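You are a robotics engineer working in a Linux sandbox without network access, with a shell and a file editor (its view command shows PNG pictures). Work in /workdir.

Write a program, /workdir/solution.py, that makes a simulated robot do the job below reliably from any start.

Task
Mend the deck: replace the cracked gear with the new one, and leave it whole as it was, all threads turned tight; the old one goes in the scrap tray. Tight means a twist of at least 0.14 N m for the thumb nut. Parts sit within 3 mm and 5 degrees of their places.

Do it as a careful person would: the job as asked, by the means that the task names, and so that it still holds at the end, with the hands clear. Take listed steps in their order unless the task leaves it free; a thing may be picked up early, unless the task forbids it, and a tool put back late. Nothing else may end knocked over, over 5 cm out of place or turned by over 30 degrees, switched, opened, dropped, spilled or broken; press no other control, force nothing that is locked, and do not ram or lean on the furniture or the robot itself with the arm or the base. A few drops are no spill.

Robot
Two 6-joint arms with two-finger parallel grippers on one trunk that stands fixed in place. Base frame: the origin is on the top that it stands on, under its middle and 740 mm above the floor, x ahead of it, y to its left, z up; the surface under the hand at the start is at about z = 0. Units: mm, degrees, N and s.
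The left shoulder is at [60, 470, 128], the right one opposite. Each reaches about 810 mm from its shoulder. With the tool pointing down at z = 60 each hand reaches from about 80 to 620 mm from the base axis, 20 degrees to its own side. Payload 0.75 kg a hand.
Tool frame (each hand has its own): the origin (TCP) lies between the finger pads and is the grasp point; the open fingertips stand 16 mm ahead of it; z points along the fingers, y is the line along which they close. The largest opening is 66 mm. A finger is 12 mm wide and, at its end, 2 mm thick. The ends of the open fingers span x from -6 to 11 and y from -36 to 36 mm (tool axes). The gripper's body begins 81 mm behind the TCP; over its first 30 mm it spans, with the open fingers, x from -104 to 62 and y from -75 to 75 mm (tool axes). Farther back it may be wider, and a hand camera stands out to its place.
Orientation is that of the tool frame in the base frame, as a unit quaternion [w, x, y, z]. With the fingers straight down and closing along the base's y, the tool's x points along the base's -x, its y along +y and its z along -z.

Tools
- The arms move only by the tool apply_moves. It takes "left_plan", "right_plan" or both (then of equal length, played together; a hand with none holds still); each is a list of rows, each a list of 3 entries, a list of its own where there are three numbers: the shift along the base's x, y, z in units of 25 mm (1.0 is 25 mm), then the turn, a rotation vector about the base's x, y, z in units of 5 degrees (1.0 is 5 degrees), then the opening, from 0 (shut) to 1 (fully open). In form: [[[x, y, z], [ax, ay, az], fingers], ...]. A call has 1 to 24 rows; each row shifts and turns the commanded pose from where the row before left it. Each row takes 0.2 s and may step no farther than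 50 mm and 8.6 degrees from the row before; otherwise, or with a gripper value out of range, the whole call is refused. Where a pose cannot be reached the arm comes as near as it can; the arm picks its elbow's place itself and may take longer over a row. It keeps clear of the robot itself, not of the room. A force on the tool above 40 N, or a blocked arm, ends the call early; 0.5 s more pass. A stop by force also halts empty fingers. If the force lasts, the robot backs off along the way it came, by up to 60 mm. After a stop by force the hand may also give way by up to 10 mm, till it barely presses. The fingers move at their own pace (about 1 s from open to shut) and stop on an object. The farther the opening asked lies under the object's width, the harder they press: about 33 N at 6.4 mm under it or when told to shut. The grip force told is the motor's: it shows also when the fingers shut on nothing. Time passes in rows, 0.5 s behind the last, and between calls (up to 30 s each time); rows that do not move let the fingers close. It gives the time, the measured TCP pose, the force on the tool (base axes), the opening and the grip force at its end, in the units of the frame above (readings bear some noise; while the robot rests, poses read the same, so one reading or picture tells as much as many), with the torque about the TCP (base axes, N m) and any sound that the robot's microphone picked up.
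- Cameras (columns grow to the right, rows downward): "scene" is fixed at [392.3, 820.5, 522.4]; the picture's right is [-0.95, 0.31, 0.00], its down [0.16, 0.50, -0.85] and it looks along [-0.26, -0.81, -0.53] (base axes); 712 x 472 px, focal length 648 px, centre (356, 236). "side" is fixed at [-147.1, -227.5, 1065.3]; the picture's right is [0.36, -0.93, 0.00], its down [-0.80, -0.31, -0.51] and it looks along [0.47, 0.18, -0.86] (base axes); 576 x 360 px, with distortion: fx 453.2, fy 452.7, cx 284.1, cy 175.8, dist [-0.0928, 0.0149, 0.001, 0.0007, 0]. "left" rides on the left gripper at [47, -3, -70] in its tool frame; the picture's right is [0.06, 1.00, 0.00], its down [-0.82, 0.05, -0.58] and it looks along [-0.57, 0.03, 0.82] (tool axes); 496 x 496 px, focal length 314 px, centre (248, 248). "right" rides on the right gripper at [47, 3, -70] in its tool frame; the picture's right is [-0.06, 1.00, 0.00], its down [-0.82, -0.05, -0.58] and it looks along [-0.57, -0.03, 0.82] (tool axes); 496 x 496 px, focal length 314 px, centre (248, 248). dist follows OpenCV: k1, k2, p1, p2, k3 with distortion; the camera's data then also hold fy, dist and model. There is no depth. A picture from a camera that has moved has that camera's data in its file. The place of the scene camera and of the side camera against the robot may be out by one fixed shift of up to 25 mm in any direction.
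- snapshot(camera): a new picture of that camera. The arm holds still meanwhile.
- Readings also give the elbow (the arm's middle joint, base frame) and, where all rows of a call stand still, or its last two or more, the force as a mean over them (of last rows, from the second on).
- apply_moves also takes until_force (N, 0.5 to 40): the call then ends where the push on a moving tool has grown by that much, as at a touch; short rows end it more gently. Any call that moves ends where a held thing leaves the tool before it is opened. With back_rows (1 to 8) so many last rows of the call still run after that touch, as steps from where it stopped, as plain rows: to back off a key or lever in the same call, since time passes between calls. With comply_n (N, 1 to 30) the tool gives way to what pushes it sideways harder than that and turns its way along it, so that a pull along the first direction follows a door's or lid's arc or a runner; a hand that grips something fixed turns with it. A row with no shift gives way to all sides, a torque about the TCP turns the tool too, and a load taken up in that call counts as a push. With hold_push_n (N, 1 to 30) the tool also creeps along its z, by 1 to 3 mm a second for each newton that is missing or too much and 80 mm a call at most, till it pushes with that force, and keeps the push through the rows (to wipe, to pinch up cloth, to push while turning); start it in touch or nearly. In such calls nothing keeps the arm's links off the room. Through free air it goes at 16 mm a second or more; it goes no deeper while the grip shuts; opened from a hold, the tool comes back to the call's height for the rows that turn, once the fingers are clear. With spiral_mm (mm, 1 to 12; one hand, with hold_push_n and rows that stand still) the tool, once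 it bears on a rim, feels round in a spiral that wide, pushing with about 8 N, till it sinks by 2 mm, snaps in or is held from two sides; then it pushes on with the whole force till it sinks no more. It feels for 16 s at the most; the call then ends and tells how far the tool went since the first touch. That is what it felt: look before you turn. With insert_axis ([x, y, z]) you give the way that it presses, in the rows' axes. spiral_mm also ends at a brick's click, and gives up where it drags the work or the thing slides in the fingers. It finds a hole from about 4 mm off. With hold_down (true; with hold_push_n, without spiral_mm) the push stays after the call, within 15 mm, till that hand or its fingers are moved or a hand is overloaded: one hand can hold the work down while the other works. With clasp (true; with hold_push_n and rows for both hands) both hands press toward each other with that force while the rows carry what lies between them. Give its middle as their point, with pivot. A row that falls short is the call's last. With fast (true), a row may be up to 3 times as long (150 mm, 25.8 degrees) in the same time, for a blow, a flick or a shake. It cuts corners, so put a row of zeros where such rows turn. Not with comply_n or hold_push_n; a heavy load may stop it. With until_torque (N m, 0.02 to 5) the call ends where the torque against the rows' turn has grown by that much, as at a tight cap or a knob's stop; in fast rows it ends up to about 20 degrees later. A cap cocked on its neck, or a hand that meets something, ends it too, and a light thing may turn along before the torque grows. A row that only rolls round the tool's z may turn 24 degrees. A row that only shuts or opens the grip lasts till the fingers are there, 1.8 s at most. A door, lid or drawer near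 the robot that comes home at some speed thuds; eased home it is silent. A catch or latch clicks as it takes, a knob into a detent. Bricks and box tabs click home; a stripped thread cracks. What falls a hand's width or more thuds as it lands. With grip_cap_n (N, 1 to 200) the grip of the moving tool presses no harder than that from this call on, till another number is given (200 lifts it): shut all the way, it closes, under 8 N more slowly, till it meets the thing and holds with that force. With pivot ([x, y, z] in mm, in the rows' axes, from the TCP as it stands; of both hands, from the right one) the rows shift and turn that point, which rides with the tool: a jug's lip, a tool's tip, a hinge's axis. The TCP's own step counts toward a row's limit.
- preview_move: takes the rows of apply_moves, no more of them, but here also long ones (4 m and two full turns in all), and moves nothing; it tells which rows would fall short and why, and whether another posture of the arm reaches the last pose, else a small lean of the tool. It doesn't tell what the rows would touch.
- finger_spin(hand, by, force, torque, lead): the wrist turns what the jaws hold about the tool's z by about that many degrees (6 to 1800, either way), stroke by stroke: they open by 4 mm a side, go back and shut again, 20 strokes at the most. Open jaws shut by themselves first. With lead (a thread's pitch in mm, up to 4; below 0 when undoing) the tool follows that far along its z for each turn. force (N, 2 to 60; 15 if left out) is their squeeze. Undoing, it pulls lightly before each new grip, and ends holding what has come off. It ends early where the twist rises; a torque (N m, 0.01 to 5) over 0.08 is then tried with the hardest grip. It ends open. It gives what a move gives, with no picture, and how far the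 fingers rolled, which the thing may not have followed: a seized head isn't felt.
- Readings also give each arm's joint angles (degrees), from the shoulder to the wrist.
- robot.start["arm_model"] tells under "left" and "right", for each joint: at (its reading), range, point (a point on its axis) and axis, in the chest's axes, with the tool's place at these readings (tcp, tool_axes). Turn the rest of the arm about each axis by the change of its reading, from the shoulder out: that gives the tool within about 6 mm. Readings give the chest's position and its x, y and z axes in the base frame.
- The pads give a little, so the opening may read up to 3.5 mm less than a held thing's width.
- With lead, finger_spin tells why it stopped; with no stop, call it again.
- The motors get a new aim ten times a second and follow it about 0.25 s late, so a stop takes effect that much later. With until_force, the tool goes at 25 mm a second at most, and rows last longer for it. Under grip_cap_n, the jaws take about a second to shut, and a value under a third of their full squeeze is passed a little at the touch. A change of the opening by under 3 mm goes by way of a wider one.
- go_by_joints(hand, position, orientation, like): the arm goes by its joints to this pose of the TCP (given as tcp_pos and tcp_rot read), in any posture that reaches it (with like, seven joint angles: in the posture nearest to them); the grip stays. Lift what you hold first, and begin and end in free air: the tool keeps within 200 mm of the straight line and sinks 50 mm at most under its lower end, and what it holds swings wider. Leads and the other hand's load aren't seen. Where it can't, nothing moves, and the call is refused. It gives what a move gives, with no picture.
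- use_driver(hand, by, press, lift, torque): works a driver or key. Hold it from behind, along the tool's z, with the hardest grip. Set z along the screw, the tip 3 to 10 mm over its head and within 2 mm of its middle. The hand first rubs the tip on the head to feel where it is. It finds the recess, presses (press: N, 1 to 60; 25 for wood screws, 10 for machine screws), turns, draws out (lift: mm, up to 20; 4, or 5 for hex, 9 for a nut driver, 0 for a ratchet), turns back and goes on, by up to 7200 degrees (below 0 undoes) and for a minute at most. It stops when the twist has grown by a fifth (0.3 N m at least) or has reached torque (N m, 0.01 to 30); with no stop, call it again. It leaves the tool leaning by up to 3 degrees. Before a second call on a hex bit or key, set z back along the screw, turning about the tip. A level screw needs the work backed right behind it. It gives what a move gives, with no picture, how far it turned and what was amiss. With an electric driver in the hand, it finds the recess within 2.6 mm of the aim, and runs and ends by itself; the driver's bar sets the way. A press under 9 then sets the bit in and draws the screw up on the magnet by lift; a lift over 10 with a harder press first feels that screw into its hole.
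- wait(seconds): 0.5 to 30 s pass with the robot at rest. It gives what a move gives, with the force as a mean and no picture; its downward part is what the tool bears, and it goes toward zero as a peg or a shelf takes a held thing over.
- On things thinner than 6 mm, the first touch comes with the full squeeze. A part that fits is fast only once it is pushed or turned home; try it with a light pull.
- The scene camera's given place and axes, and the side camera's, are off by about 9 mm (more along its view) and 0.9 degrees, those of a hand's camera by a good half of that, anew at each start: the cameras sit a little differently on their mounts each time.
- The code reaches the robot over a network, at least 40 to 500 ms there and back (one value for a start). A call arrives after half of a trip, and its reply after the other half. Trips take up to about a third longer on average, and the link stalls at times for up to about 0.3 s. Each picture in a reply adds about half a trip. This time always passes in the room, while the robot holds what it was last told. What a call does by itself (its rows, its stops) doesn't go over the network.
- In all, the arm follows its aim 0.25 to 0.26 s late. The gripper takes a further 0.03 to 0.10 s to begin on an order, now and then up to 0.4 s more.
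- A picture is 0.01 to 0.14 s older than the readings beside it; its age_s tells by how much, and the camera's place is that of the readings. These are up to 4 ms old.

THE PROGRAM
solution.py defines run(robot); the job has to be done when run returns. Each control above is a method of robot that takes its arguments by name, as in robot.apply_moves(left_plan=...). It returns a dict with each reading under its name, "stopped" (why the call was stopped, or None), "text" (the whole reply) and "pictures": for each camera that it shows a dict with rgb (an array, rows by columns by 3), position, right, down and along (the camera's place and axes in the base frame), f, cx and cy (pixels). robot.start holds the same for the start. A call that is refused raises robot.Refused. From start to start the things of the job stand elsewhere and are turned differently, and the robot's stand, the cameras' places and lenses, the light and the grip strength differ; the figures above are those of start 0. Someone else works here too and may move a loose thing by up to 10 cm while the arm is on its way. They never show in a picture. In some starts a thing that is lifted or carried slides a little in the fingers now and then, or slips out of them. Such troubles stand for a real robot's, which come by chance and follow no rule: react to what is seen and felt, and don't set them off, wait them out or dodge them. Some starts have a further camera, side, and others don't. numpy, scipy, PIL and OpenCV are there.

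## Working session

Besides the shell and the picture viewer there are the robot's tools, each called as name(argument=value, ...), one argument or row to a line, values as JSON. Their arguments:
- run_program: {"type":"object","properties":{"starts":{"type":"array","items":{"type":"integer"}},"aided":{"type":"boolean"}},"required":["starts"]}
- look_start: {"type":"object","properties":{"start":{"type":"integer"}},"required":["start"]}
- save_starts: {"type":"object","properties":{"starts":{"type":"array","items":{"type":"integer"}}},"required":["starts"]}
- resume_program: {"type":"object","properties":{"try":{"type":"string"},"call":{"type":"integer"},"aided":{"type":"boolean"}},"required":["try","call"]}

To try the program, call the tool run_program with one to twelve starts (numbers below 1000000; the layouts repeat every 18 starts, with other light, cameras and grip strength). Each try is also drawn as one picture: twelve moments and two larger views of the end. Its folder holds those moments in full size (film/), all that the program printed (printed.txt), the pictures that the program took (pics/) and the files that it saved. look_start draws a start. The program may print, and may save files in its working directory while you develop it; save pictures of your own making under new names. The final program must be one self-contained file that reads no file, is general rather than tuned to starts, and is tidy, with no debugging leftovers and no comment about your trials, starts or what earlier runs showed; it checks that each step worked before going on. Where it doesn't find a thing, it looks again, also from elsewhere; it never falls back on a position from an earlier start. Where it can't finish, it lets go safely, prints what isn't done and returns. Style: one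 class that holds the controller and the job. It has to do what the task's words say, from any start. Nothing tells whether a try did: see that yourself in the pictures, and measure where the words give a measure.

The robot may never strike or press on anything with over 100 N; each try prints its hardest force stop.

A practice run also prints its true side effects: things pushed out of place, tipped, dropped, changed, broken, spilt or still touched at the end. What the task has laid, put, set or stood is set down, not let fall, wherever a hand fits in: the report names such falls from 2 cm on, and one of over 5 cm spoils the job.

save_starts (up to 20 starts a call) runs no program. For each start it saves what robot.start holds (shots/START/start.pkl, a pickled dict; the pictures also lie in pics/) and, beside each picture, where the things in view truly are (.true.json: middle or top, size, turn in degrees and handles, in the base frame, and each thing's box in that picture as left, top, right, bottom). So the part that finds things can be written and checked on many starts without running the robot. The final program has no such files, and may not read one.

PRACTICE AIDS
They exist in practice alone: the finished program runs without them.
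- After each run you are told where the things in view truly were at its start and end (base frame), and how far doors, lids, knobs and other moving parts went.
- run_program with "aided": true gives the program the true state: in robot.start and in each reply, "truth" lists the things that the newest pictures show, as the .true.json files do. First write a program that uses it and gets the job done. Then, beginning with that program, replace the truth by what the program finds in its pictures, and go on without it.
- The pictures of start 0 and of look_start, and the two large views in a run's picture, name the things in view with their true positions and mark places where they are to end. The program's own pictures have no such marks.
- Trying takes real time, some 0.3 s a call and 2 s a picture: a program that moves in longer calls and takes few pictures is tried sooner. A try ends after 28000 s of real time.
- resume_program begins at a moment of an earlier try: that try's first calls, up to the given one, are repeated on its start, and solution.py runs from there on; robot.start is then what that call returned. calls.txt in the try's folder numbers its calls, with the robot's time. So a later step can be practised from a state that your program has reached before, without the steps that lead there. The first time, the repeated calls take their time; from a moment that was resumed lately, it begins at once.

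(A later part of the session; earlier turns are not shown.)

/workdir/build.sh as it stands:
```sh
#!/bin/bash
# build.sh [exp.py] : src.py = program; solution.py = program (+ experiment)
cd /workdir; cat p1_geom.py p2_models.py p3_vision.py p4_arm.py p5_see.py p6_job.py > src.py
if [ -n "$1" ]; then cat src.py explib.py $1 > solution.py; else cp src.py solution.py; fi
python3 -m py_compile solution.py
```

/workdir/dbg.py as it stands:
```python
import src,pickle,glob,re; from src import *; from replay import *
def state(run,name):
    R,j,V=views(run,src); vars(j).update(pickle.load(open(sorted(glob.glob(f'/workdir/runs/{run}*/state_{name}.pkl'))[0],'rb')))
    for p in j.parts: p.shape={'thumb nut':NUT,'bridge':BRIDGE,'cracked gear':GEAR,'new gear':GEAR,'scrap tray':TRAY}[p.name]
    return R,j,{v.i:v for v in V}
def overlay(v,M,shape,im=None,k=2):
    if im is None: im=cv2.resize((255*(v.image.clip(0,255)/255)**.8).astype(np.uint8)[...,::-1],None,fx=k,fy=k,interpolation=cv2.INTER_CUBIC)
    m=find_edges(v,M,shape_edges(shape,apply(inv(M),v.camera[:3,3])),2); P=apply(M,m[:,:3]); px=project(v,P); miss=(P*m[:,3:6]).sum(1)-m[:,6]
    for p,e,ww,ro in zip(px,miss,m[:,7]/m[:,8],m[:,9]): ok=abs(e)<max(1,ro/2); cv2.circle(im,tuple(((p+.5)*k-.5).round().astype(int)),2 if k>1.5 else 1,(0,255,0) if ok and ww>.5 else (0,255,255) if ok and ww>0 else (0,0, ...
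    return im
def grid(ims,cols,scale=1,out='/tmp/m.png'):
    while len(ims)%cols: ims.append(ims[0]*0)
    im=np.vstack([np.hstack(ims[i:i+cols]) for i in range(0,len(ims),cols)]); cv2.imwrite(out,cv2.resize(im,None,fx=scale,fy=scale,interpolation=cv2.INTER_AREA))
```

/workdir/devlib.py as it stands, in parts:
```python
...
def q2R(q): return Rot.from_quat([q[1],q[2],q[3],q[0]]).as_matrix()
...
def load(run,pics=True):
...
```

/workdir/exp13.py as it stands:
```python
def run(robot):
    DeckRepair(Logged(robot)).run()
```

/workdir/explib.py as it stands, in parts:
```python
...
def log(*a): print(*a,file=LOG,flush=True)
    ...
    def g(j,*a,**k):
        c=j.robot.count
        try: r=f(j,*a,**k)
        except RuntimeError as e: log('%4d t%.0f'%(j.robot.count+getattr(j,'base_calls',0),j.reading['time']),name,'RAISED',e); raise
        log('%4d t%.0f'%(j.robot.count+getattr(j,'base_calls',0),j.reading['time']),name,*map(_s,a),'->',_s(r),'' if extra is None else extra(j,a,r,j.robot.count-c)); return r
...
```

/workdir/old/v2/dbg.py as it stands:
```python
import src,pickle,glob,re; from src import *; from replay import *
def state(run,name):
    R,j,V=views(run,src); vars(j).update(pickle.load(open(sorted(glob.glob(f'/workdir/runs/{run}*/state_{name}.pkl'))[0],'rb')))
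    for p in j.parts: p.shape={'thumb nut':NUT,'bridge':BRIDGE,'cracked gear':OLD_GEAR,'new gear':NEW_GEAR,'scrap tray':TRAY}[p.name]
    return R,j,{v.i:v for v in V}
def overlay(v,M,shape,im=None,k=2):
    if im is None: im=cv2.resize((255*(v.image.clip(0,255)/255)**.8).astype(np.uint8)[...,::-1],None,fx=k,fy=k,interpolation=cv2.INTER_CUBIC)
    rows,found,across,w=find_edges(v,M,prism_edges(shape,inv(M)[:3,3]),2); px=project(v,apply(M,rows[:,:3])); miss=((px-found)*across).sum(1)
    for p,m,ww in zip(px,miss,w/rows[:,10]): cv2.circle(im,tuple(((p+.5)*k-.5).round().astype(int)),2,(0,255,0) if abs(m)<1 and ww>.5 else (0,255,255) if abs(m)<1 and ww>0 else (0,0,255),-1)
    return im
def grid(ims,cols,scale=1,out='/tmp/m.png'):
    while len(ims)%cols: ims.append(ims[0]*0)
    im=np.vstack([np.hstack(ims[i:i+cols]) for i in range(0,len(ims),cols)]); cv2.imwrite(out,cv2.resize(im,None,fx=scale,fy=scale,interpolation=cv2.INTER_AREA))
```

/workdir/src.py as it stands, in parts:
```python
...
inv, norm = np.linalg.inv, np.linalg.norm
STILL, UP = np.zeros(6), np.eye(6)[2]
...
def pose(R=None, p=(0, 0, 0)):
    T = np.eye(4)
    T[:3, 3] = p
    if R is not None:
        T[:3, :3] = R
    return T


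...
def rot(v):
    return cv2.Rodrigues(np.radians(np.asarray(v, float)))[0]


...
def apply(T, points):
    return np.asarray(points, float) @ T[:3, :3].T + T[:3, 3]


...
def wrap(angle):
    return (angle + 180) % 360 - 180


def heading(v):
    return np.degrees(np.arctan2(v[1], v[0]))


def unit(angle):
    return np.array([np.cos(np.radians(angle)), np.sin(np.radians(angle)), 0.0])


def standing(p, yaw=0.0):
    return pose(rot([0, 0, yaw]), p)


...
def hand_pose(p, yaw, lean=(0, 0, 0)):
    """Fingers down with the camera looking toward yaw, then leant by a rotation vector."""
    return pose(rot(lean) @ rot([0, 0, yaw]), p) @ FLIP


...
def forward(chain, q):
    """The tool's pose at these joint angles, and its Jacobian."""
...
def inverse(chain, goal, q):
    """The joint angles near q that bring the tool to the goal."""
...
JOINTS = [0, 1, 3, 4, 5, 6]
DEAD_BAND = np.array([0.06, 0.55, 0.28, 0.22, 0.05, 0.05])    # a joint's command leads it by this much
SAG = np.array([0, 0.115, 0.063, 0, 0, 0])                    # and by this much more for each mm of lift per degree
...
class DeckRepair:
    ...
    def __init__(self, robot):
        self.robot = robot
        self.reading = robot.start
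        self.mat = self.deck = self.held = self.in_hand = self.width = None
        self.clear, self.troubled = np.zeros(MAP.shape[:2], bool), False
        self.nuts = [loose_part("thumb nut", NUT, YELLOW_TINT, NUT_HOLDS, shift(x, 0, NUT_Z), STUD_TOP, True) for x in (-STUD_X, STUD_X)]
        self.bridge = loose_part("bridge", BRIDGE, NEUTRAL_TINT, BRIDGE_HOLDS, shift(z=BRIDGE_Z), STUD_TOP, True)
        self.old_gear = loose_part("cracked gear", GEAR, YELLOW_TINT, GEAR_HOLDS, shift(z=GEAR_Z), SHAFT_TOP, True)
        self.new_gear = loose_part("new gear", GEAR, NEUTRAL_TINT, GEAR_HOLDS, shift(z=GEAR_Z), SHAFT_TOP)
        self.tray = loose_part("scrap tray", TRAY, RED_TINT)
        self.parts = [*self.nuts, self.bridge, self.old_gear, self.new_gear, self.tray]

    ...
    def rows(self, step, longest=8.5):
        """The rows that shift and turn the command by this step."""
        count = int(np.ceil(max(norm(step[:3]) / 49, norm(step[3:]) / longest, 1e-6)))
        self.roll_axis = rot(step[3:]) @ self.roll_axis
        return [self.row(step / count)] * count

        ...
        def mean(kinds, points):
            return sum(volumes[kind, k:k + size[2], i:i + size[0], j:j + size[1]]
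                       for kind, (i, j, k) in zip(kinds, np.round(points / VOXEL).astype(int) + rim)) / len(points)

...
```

```bash
cd /workdir && awk '$1>=362 && $1<=412' runs/027_start30/trace.txt | grep -v "fit_deck" | cut -c1-175 | sed 's/thumb nut//; s/ -> None//' | head -48; echo; awk '$1>=154 && $1<=161' runs/027_start30/trace.txt | cut -c1-175| sed 's/ -> None//'
```

```text
 362 t826 step [9] [287.67  77.34 114.78] F[-1.4, 2.5, -1.0] Tz0.0 w28.6
 362 t826 follow [8] to [286.16  77.97 112.    57.48] miss [-1.52  0.63 -2.78 -0.07  0.02  0.04] F[-1.4, 2.5, -1.0] Tz0.0 w28.6
 364 t828 step [4] [287.59  77.38  91.5 ] F[-0.1, -0.8, 0.5] Tz-0.02 w28.6
 364 t828 follow [3] to [286.7   78.05  87.16  57.53] miss [-0.89  0.67 -4.34  0.4   0.29 -0.11] F[-0.1, -0.8, 0.5] Tz-0.02 w28.6
 366 t831 step [5] [287.02  78.25  85.12] F[0.6, 0.3, 1.6] Tz-0.03 w28.6
 366 t831 settle [286.66  78.07  83.37  57.53] 1.20 1.80 4 n1 miss [-0.36 -0.19 -1.75 -0.03  0.04 -0.11]
 368 t839 stroke  -235.00 [-0.25 -0.13 -1.22  0.    0.    0.  ] -> False [289.33  79.44  75.2 ]F[2.4, -1.6, 2.0] Tz0.0 w28.8
 369 t841 step [4] [283.31  74.86 118.21] F[1.8, -3.3, 0.1] Tz0.02 w28.8
 369 t841 follow [3] to [286.26  77.86 112.    57.48] miss [ 2.95  3.   -6.21  0.59  0.21  0.15] F[1.8, -3.3, 0.1] Tz0.02 w28.8
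 371 t843 step [5] [285.01  79.35  92.21] F[-0.3, 0.5, -0.1] Tz0.01 w28.8
 371 t843 follow [4] to [286.83  78.34  86.98  57.57] miss [ 1.82 -1.01 -5.23  0.78  0.32  0.25] F[-0.3, 0.5, -0.1] Tz0.01 w28.8
 373 t846 step [5] [285.4   78.38  84.65] F[0.1, 1.0, 1.6] Tz0.04 w28.8
 373 t846 settle [286.45  78.09  82.85  57.51] 1.20 1.80 4 n1 miss [ 1.05 -0.29 -1.8  -0.08 -0.17  0.02]
 375 t854 stroke  -235.00 [ 0.73 -0.21 -1.26  0.    0.    0.  ] -> False [288.6   78.46  75.63]F[1.3, -1.9, -0.2] Tz0.0 w28.8
 377 t857 step [5] [286.8   77.38  82.69] F[1.4, -2.7, 0.5] Tz0.0 w28.8
 377 t857 settle [286.84  78.22  83.04  57.56] 1.20 1.80 4 n1 miss [ 0.04  0.85  0.35 -0.18 -0.04 -0.31]
 379 t865 stroke  -235.00 [0.03 0.59 0.24 0.   0.   0.  ] -> False [286.12  78.64  79.63]F[2.6, -2.6, -1.1] Tz0.03 w29.0
 381 t868 step [5] [283.19  80.33  83.78] F[1.5, -4.1, 0.6] Tz0.0 w29.0
 381 t868 settle [282.83  80.61  82.84  57.27] 1.20 1.80 4 n1 miss [-0.36  0.28 -0.95  0.12 -0.11 -0.36]
 383 t876 stroke  -235.00 [-0.25  0.19 -0.66  0.    0.    0.  ] -> False [283.33  81.61  80.89]F[1.9, -1.5, -0.5] Tz0.01 w28.8
 385 t884 stroke  -235.00 [-0.35 -0.7   1.36  0.    0.    0.  ] -> False [283.58  80.75  81.63]F[0.6, -2.1, -1.5] Tz-0.02 w28.8
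 387 t891 stroke  -235.00 [-0.52 -0.1   0.84  0.    0.    0.  ] -> False [282.8   80.58  82.81]F[2.2, -3.2, -0.3] Tz0.0 w29.2
 389 t899 stroke  -235.00 [0.02 0.02 0.02 0.   0.   0.  ] -> False [281.83  79.89  82.6 ]F[1.6, -1.0, -0.2] Tz0.02 w28.8
 391 t902 step [5] [279.33  81.66  85.76] F[0.2, -2.8, 1.7] Tz0.02 w28.8
 392 t904 step [5] [278.73  82.56  85.99] F[1.4, -1.6, 0.4] Tz0.02 w28.8
 393 t906 step [5] [279.87  82.2   86.7 ] F[0.3, 0.2, 1.1] Tz-0.02 w28.8
 394 t908 step [5] [279.24  82.02  85.62] F[-0.7, -0.9, 1.4] Tz0.02 w28.8
 395 t910 step [5] [278.54  82.95  83.19] F[0.8, -0.5, 0.9] Tz-0.01 w28.8
 395 t910 settle [278.41  82.7   81.55  56.9 ] 1.20 1.80 4 n5 miss [-0.13 -0.24 -1.63 -0.    0.17  0.09]
 397 t917 stroke  -235.00 [-0.09 -0.17 -1.14  0.    0.    0.  ] -> False [282.11  85.76  75.19]F[3.0, -2.1, 3.8] Tz-0.02 w28.8
 399 t920 step [5] [274.92  82.78  77.66] F[1.0, -0.7, 0.4] Tz0.01 w28.8
 400 t922 step [5] [276.27  80.41  83.07] F[1.2, -2.2, 0.7] Tz0.0 w28.8
 401 t924 step [5] [276.79  81.89  81.5 ] F[1.8, -2.4, -0.4] Tz0.02 w28.8
 402 t926 step [5] [276.22  82.64  81.47] F[1.2, -1.8, -0.6] Tz-0.01 w28.8
 403 t928 step [5] [279.03  81.91  83.03] F[1.4, -2.5, 1.1] Tz0.01 w28.8
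 403 t928 settle [278.3   82.88  81.32  56.91] 1.20 1.80 4 n5 miss [-0.73  0.97 -1.71  0.38  0.08 -0.04]
 405 t936 stroke  -235.00 [-0.51  0.68 -1.2   0.    0.    0.  ] -> False [278.85  83.49  76.18]F[1.9, -1.7, -0.6] Tz0.01 w28.8
 407 t938 step [5] [277.36  84.39  83.73] F[0.6, -2.6, 0.0] Tz0.0 w28.8
 408 t940 step [5] [276.59  85.36  83.99] F[0.2, -1.1, 0.6] Tz-0.07 w28.8
 409 t942 step [5] [276.18  84.06  84.08] F[-0.3, -0.5, 0.3] Tz-0.02 w28.8
 410 t944 step [5] [275.59  83.48  82.41] F[0.8, -0.9, 1.6] Tz0.0 w28.8
 410 t944 settle [275.87  84.37  81.17  56.73] 1.20 1.80 4 n4 miss [ 0.28  0.89 -1.24  0.45  0.36  0.08]
 412 t950 stroke  -235.00 [ 0.19  0.62 -0.87  0.    0.    0.  ] -> True [275.77  85.55  83.67]F[-0.6, 1.2, -0.3] Tz0.04 w28.8

 154 t372 step [5] [288.73 125.3   57.92] F[-0.2, -1.0, 1.4] Tz0.05 w25.2
 155 t374 step [5] [287.19 127.53  54.98] F[0.6, -0.8, 0.5] Tz0.01 w25.2
 156 t376 step [5] [287.13 127.78  55.78] F[1.0, -1.2, -0.4] Tz0.01 w25.2
 157 t378 step [5] [287.14 127.94  57.05] F[-0.3, 0.6, -0.2] Tz0.0 w25.2
 158 t380 step [5] [288.9  125.47  58.34] F[1.0, -1.6, -0.3] Tz-0.03 w25.2
 158 t380 settle [288.55 126.34  58.05  -1.11] 0.70 1.50 n7 miss [-0.36  0.87 -0.29  0.23 -0.07  0.11]
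 159 t382 step [2] [289.9  124.24  57.77] F[0.6, -0.3, 1.8] Tz-0.04 w25.2
 160 t383 set_fingers 0 [291.24 126.01  57.36]F[0.5, 0.4, 5.7] Tz-0.01 w13.6 g33.3
 160 t383 grip cracked gear [288.5  126.34  33.55  -0.1    0.09 -91.11] [288.55 126.34  55.05  -1.11] 13.70 [ -2.91   0.02 -23.78   0.37   0.53  -0.  ] F[0.5, 0.4, 5.7
 161 t385 step [3] [291.01 125.86  59.5 ] foot 35.71 F[0.7, 0.9, -2.4] Tz-0.04 w13.6
 161 t385 follow [2] to [291.24 126.01  61.36  -0.6 ] miss [ 0.23  0.15  1.86 -0.13 -0.28  0.3 ] F[0.7, 0.9, -2.4] Tz-0.04 w13.6
```

```bash
cd /workdir && cat > an56.py <<'E'
from dbg import *
import re
np.set_printoptions(precision=1,suppress=True)
num=lambda s:np.array([float(x) for x in s.split()])
for d in sorted(glob.glob('runs/023*')+glob.glob('runs/027*')):
    st=pickle.load(open(d+'/state_s01.pkl','rb')); ch=st['chain']; L=[l for l in open(d+'/trace.txt') if ' step ' not in l and 'fit_deck' not in l]; rows=[]; lows=[]
    for a,b in zip(L,L[1:]):
        if ' stroke ' in b and 'RAISED' not in b:
            B=re.findall(r'\[([^\]]*)\]',b); lows.append(num(B[1])[2])
            if ' settle ' in a and 'RAISED' not in a:
                A=re.findall(r'\[([^\]]*)\]',a); g=num(A[0]); p=g[:3]-num(A[1])[:3]; dz=num(B[1])-p-num(B[0])[:3]
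                T=hand_pose(p,g[3]); bb=heading(p[:2]-st['shoulder'][:2]); q=inverse(ch,T,np.array([bb,0,60,0,110,wrap(bb-g[3])])*1. if 0 else st['q']*[0,1,1,1,1,0]+[bb,0,0,0,0,0]); J=forward(ch,q)[1]
                db=J@(np.sign(np.linalg.solve(J,-UP))*DEAD_BAND*[0,1,1,0,1,0]); rows.append([norm(p[:2]-st['shoulder'][:2]),dz@unit(bb),dz[2],db[:3]@unit(bb),db[2]])
    r=np.array(rows); print(d[5:],len(r),'r,dr,dz,model dr,dz',r.mean(0),'sd',r.std(0)[1:3],'lowest',np.sort(lows)[:3])
E
python3 an56.py
```

```text
023_start27 21 r,dr,dz,model dr,dz [473.8  -1.5  -1.7  -1.7  -5.9] sd [1.  1.8] lowest [75.9 76.9 77. ]
023_start28 17 r,dr,dz,model dr,dz [268.9  -0.6  -1.1  -2.   -3.9] sd [1.2 1.1] lowest [77.  78.6 78.7]
023_start29 15 r,dr,dz,model dr,dz [378.8  -0.2  -0.9  -1.9  -5. ] sd [1.  1.3] lowest [76.8 77.4 77.7]
023_start30 7 r,dr,dz,model dr,dz [421.8  -0.9  -1.4  -1.8  -5.4] sd [0.6 0.9] lowest [77.8 78.1 78.6]
023_start31 23 r,dr,dz,model dr,dz [220.4  -1.8  -2.   -2.   -3.4] sd [1.7 1.4] lowest [77.4 78.  78. ]
023_start32 21 r,dr,dz,model dr,dz [431.4  -1.2  -1.7  -1.8  -5.5] sd [1.2 1.6] lowest [76.6 77.  77.3]
023_start33 9 r,dr,dz,model dr,dz [212.5  -0.6  -1.4  -2.   -3.3] sd [0.6 0.8] lowest [78.2 78.2 78.9]
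023_start34 18 r,dr,dz,model dr,dz [444.6  -0.9  -1.4  -1.7  -5.6] sd [0.7 1.8] lowest [77.  77.3 77.9]
023_start35 6 r,dr,dz,model dr,dz [317.7   0.1  -0.8  -2.   -4.3] sd [0.6 1.2] lowest [77.9 77.9 78.2]
027_start30 19 r,dr,dz,model dr,dz [416.5  -0.6  -2.2  -1.8  -5.3] sd [0.8 2.8] lowest [75.2 75.2 75.6]
```

```bash
cd /workdir && sed -n 1,40p devlib.py | head -60; cat > an57.py <<'E'
from dbg import *
from devlib import load
np.set_printoptions(precision=2,suppress=True,linewidth=200)
L=pickle.load(open('runs/027_start30/log.pkl','rb')) if 0 else load('027_start30')
print(type(L),len(L)); e=L[366]; print(type(e),[str(x)[:80] for x in (e if not isinstance(e,dict) else e.items())])
E
python3 an57.py
```

```text
import numpy as np, time, pickle
from scipy.spatial.transform import Rotation as Rot
np.set_printoptions(precision=2,suppress=True,linewidth=200)
def q2R(q): return Rot.from_quat([q[1],q[2],q[3],q[0]]).as_matrix()
def down(yaw,pitch=0):
    return Rot.from_euler('z',yaw,degrees=True).as_matrix()@Rot.from_euler('y',pitch,degrees=True).as_matrix()@np.diag([-1.,1,-1])
class Arm:
    def __init__(s,robot,side):
        s.robot=robot; s.side=side; r=s.r=robot.start
        s.p=np.array(r[side+'_tcp_pos']); s.R=q2R(r[side+'_tcp_rot']); s.g=r[side+'_gripper_width']/66 if r[side+'_gripper_width']<65 else 1.0
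    def rep(s,tag=''):
        r=s.r;a=s.side
        e=Rot.from_matrix(q2R(r[a+'_tcp_rot'])@s.R.T).as_rotvec(degrees=True)
        print(tag,a[0],'t',r['time'],'cmd',np.round(s.p,1),'err',np.round(np.array(r[a+'_tcp_pos'])-s.p,1),np.round(e,1),'F',r[a+'_wrist_force'],r[a+'_wrist_torque'],'w',r[a+'_gripper_width'],r[a+'_grasp_force'],r['stopped'])
    def go(s,p=None,R=None,g=None,step=25,tail=0,quiet=False,**kw):
        if g is not None: s.g=g
        p=s.p if p is None else np.array(p,float); R=s.R if R is None else R
        d=p-s.p; w=Rot.from_matrix(R@s.R.T).as_rotvec(degrees=True)
        n=int(max(1,np.ceil(np.linalg.norm(d)/step),np.ceil(np.linalg.norm(w)/8)))
        rows=[[list(d/n/25),list(w/n/5),s.g]]*n+[[[0,0,0],[0,0,0],s.g]]*tail
        for i in range(0,len(rows),24):
            s.r=s.robot.apply_moves(**{s.side+'_plan':rows[i:i+24]},**kw)
            if s.r['stopped']: break
        s.p=p; s.R=R
        if not quiet: s.rep()
        return s.r
    def snap(s):
        return s.robot.snapshot(camera=s.side)

class Logged:
    """records calls and replies to log.pkl"""
    def __init__(s,robot):
        s._r=robot; s.start=robot.start; s.Refused=robot.Refused; s.log=[]; s.count=0; s.last_truth=[]; s.f=open('log.pkl','wb'); s._add('start',{},robot.start)
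    def _add(s,n,kw,r):
        import cv2
        r=dict(r); r['pictures']={c:dict(p,rgb=cv2.imencode('.png',p['rgb'])[1]) for c,p in (r.get('pictures') or {}).items()}
        pickle.dump((n,kw,r),s.f); s.f.flush()
    def note(s,**kw): s._add('note',kw,{})
    def __getattr__(s,n):
        f=getattr(s._r,n)
<class 'list'> 437
<class 'tuple'> ['apply_moves', "{'left_plan': [[[-0.042843472671380375, 0.022287328929315665, 0.0659927841628696", '{\'stopped\': None, \'text\': "time: 831.3\\nleft_tcp_pos: [287.7, 80.9, 86.6]\\nleft_']
```

```bash
cd /workdir && cat > an57.py <<'E'
from dbg import *
from devlib import load,q2R
np.set_printoptions(precision=2,suppress=True,linewidth=200)
L=load('027_start30'); st=pickle.load(open('runs/027_start30/state_s01.pkl','rb')); ch=st['chain']
J6=lambda r:np.array(r['left_joint angles'])[JOINTS]
# integrate the command from the last stop
cmd=None
for i,(n,kw,r) in enumerate(L):
    if n!='apply_moves' or 'left_plan' not in kw: continue
    T=pose(q2R(r['left_tcp_rot']),r['left_tcp_pos'])
    if cmd is None: cmd=pose(q2R(L[0][2]['left_tcp_rot']),L[0][2]['left_tcp_pos'])
    for row in kw['left_plan']: cmd=pose(rot(np.array(row[1])*5)@cmd[:3,:3],cmd[:3,3]+np.array(row[0])*25)
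    if r['stopped']: cmd=T
    if 364<=i<=380 or 282<=i<=292:
        q=J6(r); qc=inverse(ch,cmd,q); print(i,len(kw['left_plan']),'q',q,'cmd-q',qc-q+np.array([0,0,0,0,0,0]),'z',T[2,3],'cmd z %.1f'%cmd[2,3],'F',r['left_wrist_force'],r['left_gripper_width'])
E
python3 an57.py
```

```text
282 5 q [ 51.9   8.7 107.5  -0.4  65.4 117.3] cmd-q [-0.45 -0.18  1.07  0.86 -1.68 -0.94] z 83.8 cmd z 79.6 F [-0.2, -1.1, 1.9] 28.8
283 5 q [ 51.8   8.7 107.5  -0.5  65.  116.9] cmd-q [-0.38 -0.23  1.02  0.9  -1.37 -0.65] z 83.6 cmd z 80.1 F [0.5, 0.1, 0.7] 28.8
284 13 q [  51.8    8.7  107.6   -0.4   64.9 -117.7] cmd-q [ 0.21 -0.79  1.54 -0.65 -2.14  0.19] z 82.8 cmd z 80.9 F [1.5, -1.5, 0.9] 18.8
285 11 q [ 51.8   8.7 107.7  -0.5  64.9 116.4] cmd-q [-0.45 -0.31  0.77  0.89 -1.14 -0.22] z 82.6 cmd z 80.9 F [-0.2, 0.2, -0.3] 28.8
286 13 q [  51.7    8.8  107.7   -0.3   65.2 -117.9] cmd-q [ 0.3  -0.96  1.22 -0.75 -2.16  0.37] z 82.1 cmd z 82.3 F [-0.8, 1.4, -0.8] 18.6
287 11 q [ 51.7   8.7 107.7  -0.6  65.5 116.9] cmd-q [-0.36 -0.38  0.56  0.99 -1.46 -0.73] z 82.5 cmd z 82.3 F [-2.0, 2.0, -0.4] 28.6
289 5 q [ 51.7   8.6 107.3  -0.7  65.2 117. ] cmd-q [-0.34 -0.58  1.03  1.2  -1.42 -0.68] z 85.2 cmd z 83.9 F [1.3, -1.0, -0.3] 28.6
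290 5 q [ 51.7   8.4 107.7  -0.5  65.  117.3] cmd-q [-0.36 -0.54  0.99  1.13 -1.28 -0.91] z 84.7 cmd z 83.3 F [1.3, -1.2, 0.4] 28.6
291 13 q [  51.5    8.2  108.    -0.4   64.7 -117.4] cmd-q [ 0.45 -0.85  1.44 -0.43 -2.03  0.05] z 84.1 cmd z 83.1 F [1.9, -0.7, 0.0] 18.8
292 11 q [ 51.6   8.2 108.   -0.3  64.9 116.8] cmd-q [-0.32 -0.37  0.78  0.93 -1.23 -0.47] z 84.0 cmd z 83.1 F [2.2, -1.1, 0.1] 28.8
364 4 q [ 59.9  22.2  85.4  -0.6  73.2 117.2] cmd-q [-0.01  0.58 -0.07  0.3  -0.1  -1.06] z 93.0 cmd z 88.7 F [-0.1, -0.8, 0.5] 28.6
366 5 q [ 59.9  22.7  85.8  -0.6  72.7 117.2] cmd-q [ 0.06  0.56  0.04  0.35 -0.16 -1.06] z 86.6 cmd z 82.3 F [0.6, 0.3, 1.6] 28.6
367 13 q [  60.2   23.9   84.3   -1.    74.6 -117. ] cmd-q [-0.18 -0.56  1.65  0.61 -2.25 -1.75] z 85.2 cmd z 81.1 F [0.0, 0.5, 9.7] 18.6
368 11 q [ 59.6  24.   85.8  -0.5  72.5 117.1] cmd-q [ 0.39 -0.67  0.17  0.25 -0.16 -0.92] z 76.7 cmd z 81.1 F [2.4, -1.6, 2.0] 28.8
369 4 q [ 60.5  20.7  82.4  -0.4  77.5 117.4] cmd-q [-0.06 -1.27  0.62  0.11 -0.42 -1.18] z 119.8 cmd z 126.7 F [1.8, -3.3, 0.1] 28.8
371 5 q [ 60.   21.4  86.5  -0.4  72.5 116.9] cmd-q [-0.07  0.54 -0.23  0.03  0.07 -0.97] z 93.7 cmd z 90.6 F [-0.3, 0.5, -0.1] 28.8
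373 5 q [ 60.   22.7  86.   -0.4  72.7 117.1] cmd-q [-0.1   0.39 -0.13 -0.02 -0.25 -1.02] z 86.2 cmd z 83.5 F [0.1, 1.0, 1.6] 28.8
374 13 q [  60.2   24.    84.1   -1.1   74.9 -116.8] cmd-q [-0.34 -0.73  1.72  0.54 -2.59 -2.11] z 85.1 cmd z 82.3 F [-1.2, 1.9, 9.5] 18.8
375 11 q [ 59.7  24.1  85.6  -0.5  72.5 116.7] cmd-q [ 0.14 -0.83  0.24  0.08 -0.19 -0.68] z 77.2 cmd z 82.3 F [1.3, -1.9, -0.2] 28.8
377 5 q [ 60.   23.1  85.7  -0.6  72.6 117.5] cmd-q [ 0.07 -0.81  0.48  0.15 -0.4  -1.17] z 84.2 cmd z 88.3 F [1.4, -2.7, 0.5] 28.8
378 13 q [  60.5   23.5   85.2   -0.9   74.5 -116.7] cmd-q [-0.44 -1.3   1.08  0.31 -2.31 -1.94] z 84.2 cmd z 88.5 F [-2.4, 4.0, -0.1] 18.8
379 11 q [ 60.   23.3  85.9  -0.6  72.6 117.2] cmd-q [ 0.03 -1.11  0.4   0.15 -0.42 -0.91] z 81.1 cmd z 88.5 F [2.6, -2.6, -1.1] 29.0
```

```bash
cd /workdir && cat > an57.py <<'E'
from dbg import *
from devlib import load,q2R
import sys
np.set_printoptions(precision=2,suppress=True,linewidth=200)
for run in sys.argv[1:]:
  L=load(run); st=pickle.load(open(sorted(glob.glob(f'runs/{run}/state_*.pkl'))[0],'rb')); ch=st['chain']
  J6=lambda r:np.array(r['left_joint angles'])[JOINTS]
  ax={k:-UP[:3] for k in ('meas','sag','keep')}; prev=None; est=[]
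  for i,(n,kw,r) in enumerate(L):
    if n!='apply_moves' or 'left_plan' not in kw: continue
    T=pose(q2R(r['left_tcp_rot']),r['left_tcp_pos']); R=np.eye(3); tot=np.zeros(3)
    for row in kw['left_plan']: R=rot(np.array(row[1])*5)@R; tot+=np.array(row[1])*5
    if r['stopped']:
        q=J6(r); ax['meas']=T[:3,2]; ax['sag']=forward(ch,q+SAG*forward(ch,q)[1][2])[0][:3,2]; print(i,'stop',{k:np.degrees(v[:2]) for k,v in ax.items()},r['left_wrist_force'])
    else:
        if norm(tot)>200 and len(kw['left_plan'])==11:
            used=tot/norm(tot); used*=-np.sign(used[2])
            d=np.linalg.lstsq((R-np.eye(3))[:,:2],T[:3,2]-prev[:3,2],rcond=None)[0]
            est.append(np.degrees(used[:2]+d)-np.degrees(np.array([ax[k][:2] for k in ax])))
            if len(est)==9: print(i,'true - meas/sag/keep',np.mean(est,0).ravel(),'sd',np.std(est,0)[0]); est=[]
        for k in ax: ax[k]=R@ax[k]
    if r['stopped']: est=[]
    prev=T
E
python3 an57.py 027_start30; grep -l "stopped in" runs/02[2-5]*/trace.txt | tr '\n' ' '; grep -h "!!" runs/027_start30/trace.txt | head -1 | cut -c100-600
```

```text
51 true - meas/sag/keep [0.04 0.02 0.04 0.02 0.04 0.02] sd [0.07 0.07]
104 true - meas/sag/keep [ 0.04 -0.04  0.04 -0.04  0.04 -0.04] sd [0.09 0.04]
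301 true - meas/sag/keep [-0.08 -0.05 -0.08 -0.05 -0.08 -0.05] sd [0.05 0.11]
310 stop {'meas': array([-0.48,  1.37]), 'sag': array([0.16, 0.58]), 'keep': array([0.07, 0.48])} [-0.1, 0.2, 0.1]
317 stop {'meas': array([-0.43,  1.31]), 'sag': array([0.13, 0.48]), 'keep': array([0.19, 0.56])} [-0.6, -0.3, -0.9]
321 stop {'meas': array([-0.36,  1.37]), 'sag': array([0.28, 0.59]), 'keep': array([0.35, 0.76])} [-1.2, 1.3, 0.4]
405 true - meas/sag/keep [ 0.18  0.67 -0.12 -0.29  0.06 -0.26] sd [0.09 0.22]
411 stop {'meas': array([-1.43,  1.24]), 'sag': array([-0.9 ,  0.27]), 'keep': array([0.48, 0.2 ])} [-1.6, 3.4, 5.8]
428 stop {'meas': array([-0.09,  0.98]), 'sag': array([ 0.41, -0.08]), 'keep': array([-0.28,  1.73])} [1.4, -1.5, -3.7]
runs/022_start18/trace.txt runs/023_start27/trace.txt runs/023_start28/trace.txt runs/023_start29/trace.txt runs/023_start31/trace.txt runs/023_start32/trace.txt runs/023_start33/trace.txt runs/023_start34/trace.txt runs/024_start29/trace.txt runs/025_start18/trace.txt runs/025_start21/trace.txt runs/025_start28/trace.txt runs/025_start29/trace.txt runs/025_start32/trace.txt runs/025_start34/trace.txt the measured one ['stopped in row 7 (left hand): the torque grew by the amount asked; the commanded pose is now the measured one']
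```

```bash
cd /workdir && cat > an58.py <<'E'
from dbg import *
from devlib import load
import sys
for run in sys.argv[2:]:
  L=load(run); o=''
  for i,(n,kw,r) in enumerate(L):
    if i<int(sys.argv[1]): continue
    if n=='snapshot' and r.get('truth'):
        d=[t for t in r['truth'] if t['name']=='tape deck']
        if d:
            D=standing(d[0]['centre'],d[0]['yaw']); s=' '.join('%s%.0f/z%.0f'%('AB'[int(apply(inv(D),t['centre'])[0]>0)],wrap(t['yaw']-d[0]['yaw']),t['centre'][2]) for t in r['truth'] if t['name']=='thumb nut' and t['centre'][2]>60)
            if s!=globals().get('last'): o+='\n%d %s deck %.0f: '%(i,s,d[0]['yaw'])
            last=s
    if n=='apply_moves' and 'until_torque' in kw:
        o+=' [%.0f lim %.2f %s Tz %.2f z%.0f w%.1f]'%(r['left_joint angles'][6]-q0,kw['until_torque'],'STOP' if r['stopped'] else '',r['left_wrist_torque'][2],r['left_tcp_pos'][2],r['left_gripper_width'])
    if 'left_joint angles' in r: q0=r['left_joint angles'][6]
  print(run,o)
E
python3 an58.py 270 027_start30; cat exp14.py | head -30
```

```text
027_start30 
276 A-178/z70 deck -91:  [-235 lim 0.09  Tz 0.04 z83 w18.8] [-234 lim 0.09  Tz 0.02 z82 w18.6]
288 A74/z69 deck -91:  [-235 lim 0.09  Tz 0.06 z84 w18.8]
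293 A-161/z68 deck -91:  [-234 lim 0.09  Tz 0.03 z83 w18.8] [-234 lim 0.09  Tz -0.02 z83 w18.8] [-234 lim 0.09  Tz 0.05 z83 w18.8] [-234 lim 0.09  Tz 0.02 z84 w18.6]
302 A-19/z66 deck -90:  [-235 lim 0.09  Tz 0.02 z83 w18.8] [-235 lim 0.09  Tz 0.00 z83 w18.8] [-63 lim 0.09 STOP Tz -0.09 z83 w18.8]
312 A-180/z65 deck -90:  [-39 lim 0.28  Tz 0.23 z81 w18.6] [-19 lim 0.28 STOP Tz -0.13 z80 w18.8]
319 A165/z65 deck -90:  [-8 lim 0.16 STOP Tz -0.18 z82 w18.8]
324 A153/z65 deck -90: 
342 A153/z65 B-179/z85 deck -90: 
344 A153/z65 B-180/z81 deck -90: 
361 A153/z65 B-180/z70 deck -90:  [-234 lim 0.09  Tz 0.01 z85 w18.6]
370 A153/z65 B-54/z70 deck -90:  [-234 lim 0.09  Tz 0.05 z85 w18.8]
376 A153/z65 B71/z69 deck -90:  [-234 lim 0.09  Tz 0.02 z84 w18.8]
380 A153/z65 B-162/z68 deck -92:  [-234 lim 0.09  Tz 0.08 z84 w18.8] [-233 lim 0.09  Tz 0.04 z85 w18.6] [-234 lim 0.09  Tz 0.05 z85 w18.8] [-234 lim 0.09  Tz 0.04 z85 w18.8]
390 A153/z65 B4/z66 deck -94:  [-234 lim 0.09  Tz 0.03 z83 w18.8]
398 A153/z65 B130/z66 deck -94:  [-234 lim 0.09  Tz 0.02 z82 w18.8]
406 A153/z65 B-105/z65 deck -95:  [-89 lim 0.09 STOP Tz -0.12 z82 w18.8]
413 A153/z65 B177/z65 deck -95:  [-39 lim 0.28  Tz 0.22 z80 w18.8]
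419 A153/z65 B153/z65 deck -95:  [-38 lim 0.28  Tz 0.17 z81 w18.8]
425 A153/z65 B152/z65 deck -95:  [-5 lim 0.16 STOP Tz -0.18 z83 w18.4]
431 A152/z65 B162/z65 deck -95: 
def nutyaw(j,nut):
    j.robot.snapshot(camera='left')
    p=(j.deck@nut.seat)[:3,3]; T=j.robot.last_truth
    n=[t for t in T if t['name']=='thumb nut' and norm(np.subtract(t['centre'],p)[:2])<25]; d=[t for t in T if t['name']=='tape deck']
    return (n[0]['yaw'] if n else None, n[0]['centre'][2] if n else None, d[0]['yaw'] if d else None)
def run(robot):
    j=restore(Logged(robot),'023_start29')
    nut=j.nuts[0]
    goal=j.over_nut(nut,STROKE/2); log('start',nutyaw(j,nut))
    for k in range(14):
        if k%4==3: goal=j.over_nut(nut,STROKE/2)
        j.play(j.rows(0.7*gap(j.tool,goal))+j.finger_rows(0))
        q0=j.q[5]; t0=j.reading['time']
        r=j.call('apply_moves',left_plan=j.roll_rows(-STROKE)+j.rows(STILL)*2,until_torque=0.08)
        rep(j,'stroke %d turned %.0f dt %.1f'%(k,j.q[5]-q0,r['time']-t0)); log(nutyaw(j,nut))
        nut.seat[2,3]=max(NUT_Z,nut.seat[2,3]-abs(j.q[5]-q0)/360*PITCH)
        if r['stopped']: break
        j.play(j.finger_rows(nut.width+10)+j.roll_rows(STROKE))
    log(r['text'])
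    j.set_fingers(nut.width+10); rep(j,'open'); log(nutyaw(j,nut))
    save(j,'a')
    # loosen by 50 degrees, then tighten by small steps
    goal=j.over_nut(nut,0); j.set_fingers(0)
    for k in range(10):
        j.play(j.roll_rows(6)+j.rows(STILL)*3); rep(j,'undo q%.1f'%j.q[5]); log(nutyaw(j,nut))
    j.set_fingers(nut.width+10); goal=j.over_nut(nut,40); j.set_fingers(0)
    for k in range(22):
        j.play(j.roll_rows(-4)+j.rows(STILL)*3); rep(j,'tight q%.1f'%j.q[5]); log(nutyaw(j,nut))
    j.set_fingers(nut.width+10); log(nutyaw(j,nut))
```

```bash
cd /workdir && wc -l p*.py explib.py exp13.py build.sh
```

```text
  147 p1_geom.py
  103 p2_models.py
  250 p3_vision.py
  241 p4_arm.py
  238 p5_see.py
  634 p6_job.py
   72 explib.py
    2 exp13.py
    5 build.sh
 1692 total
```

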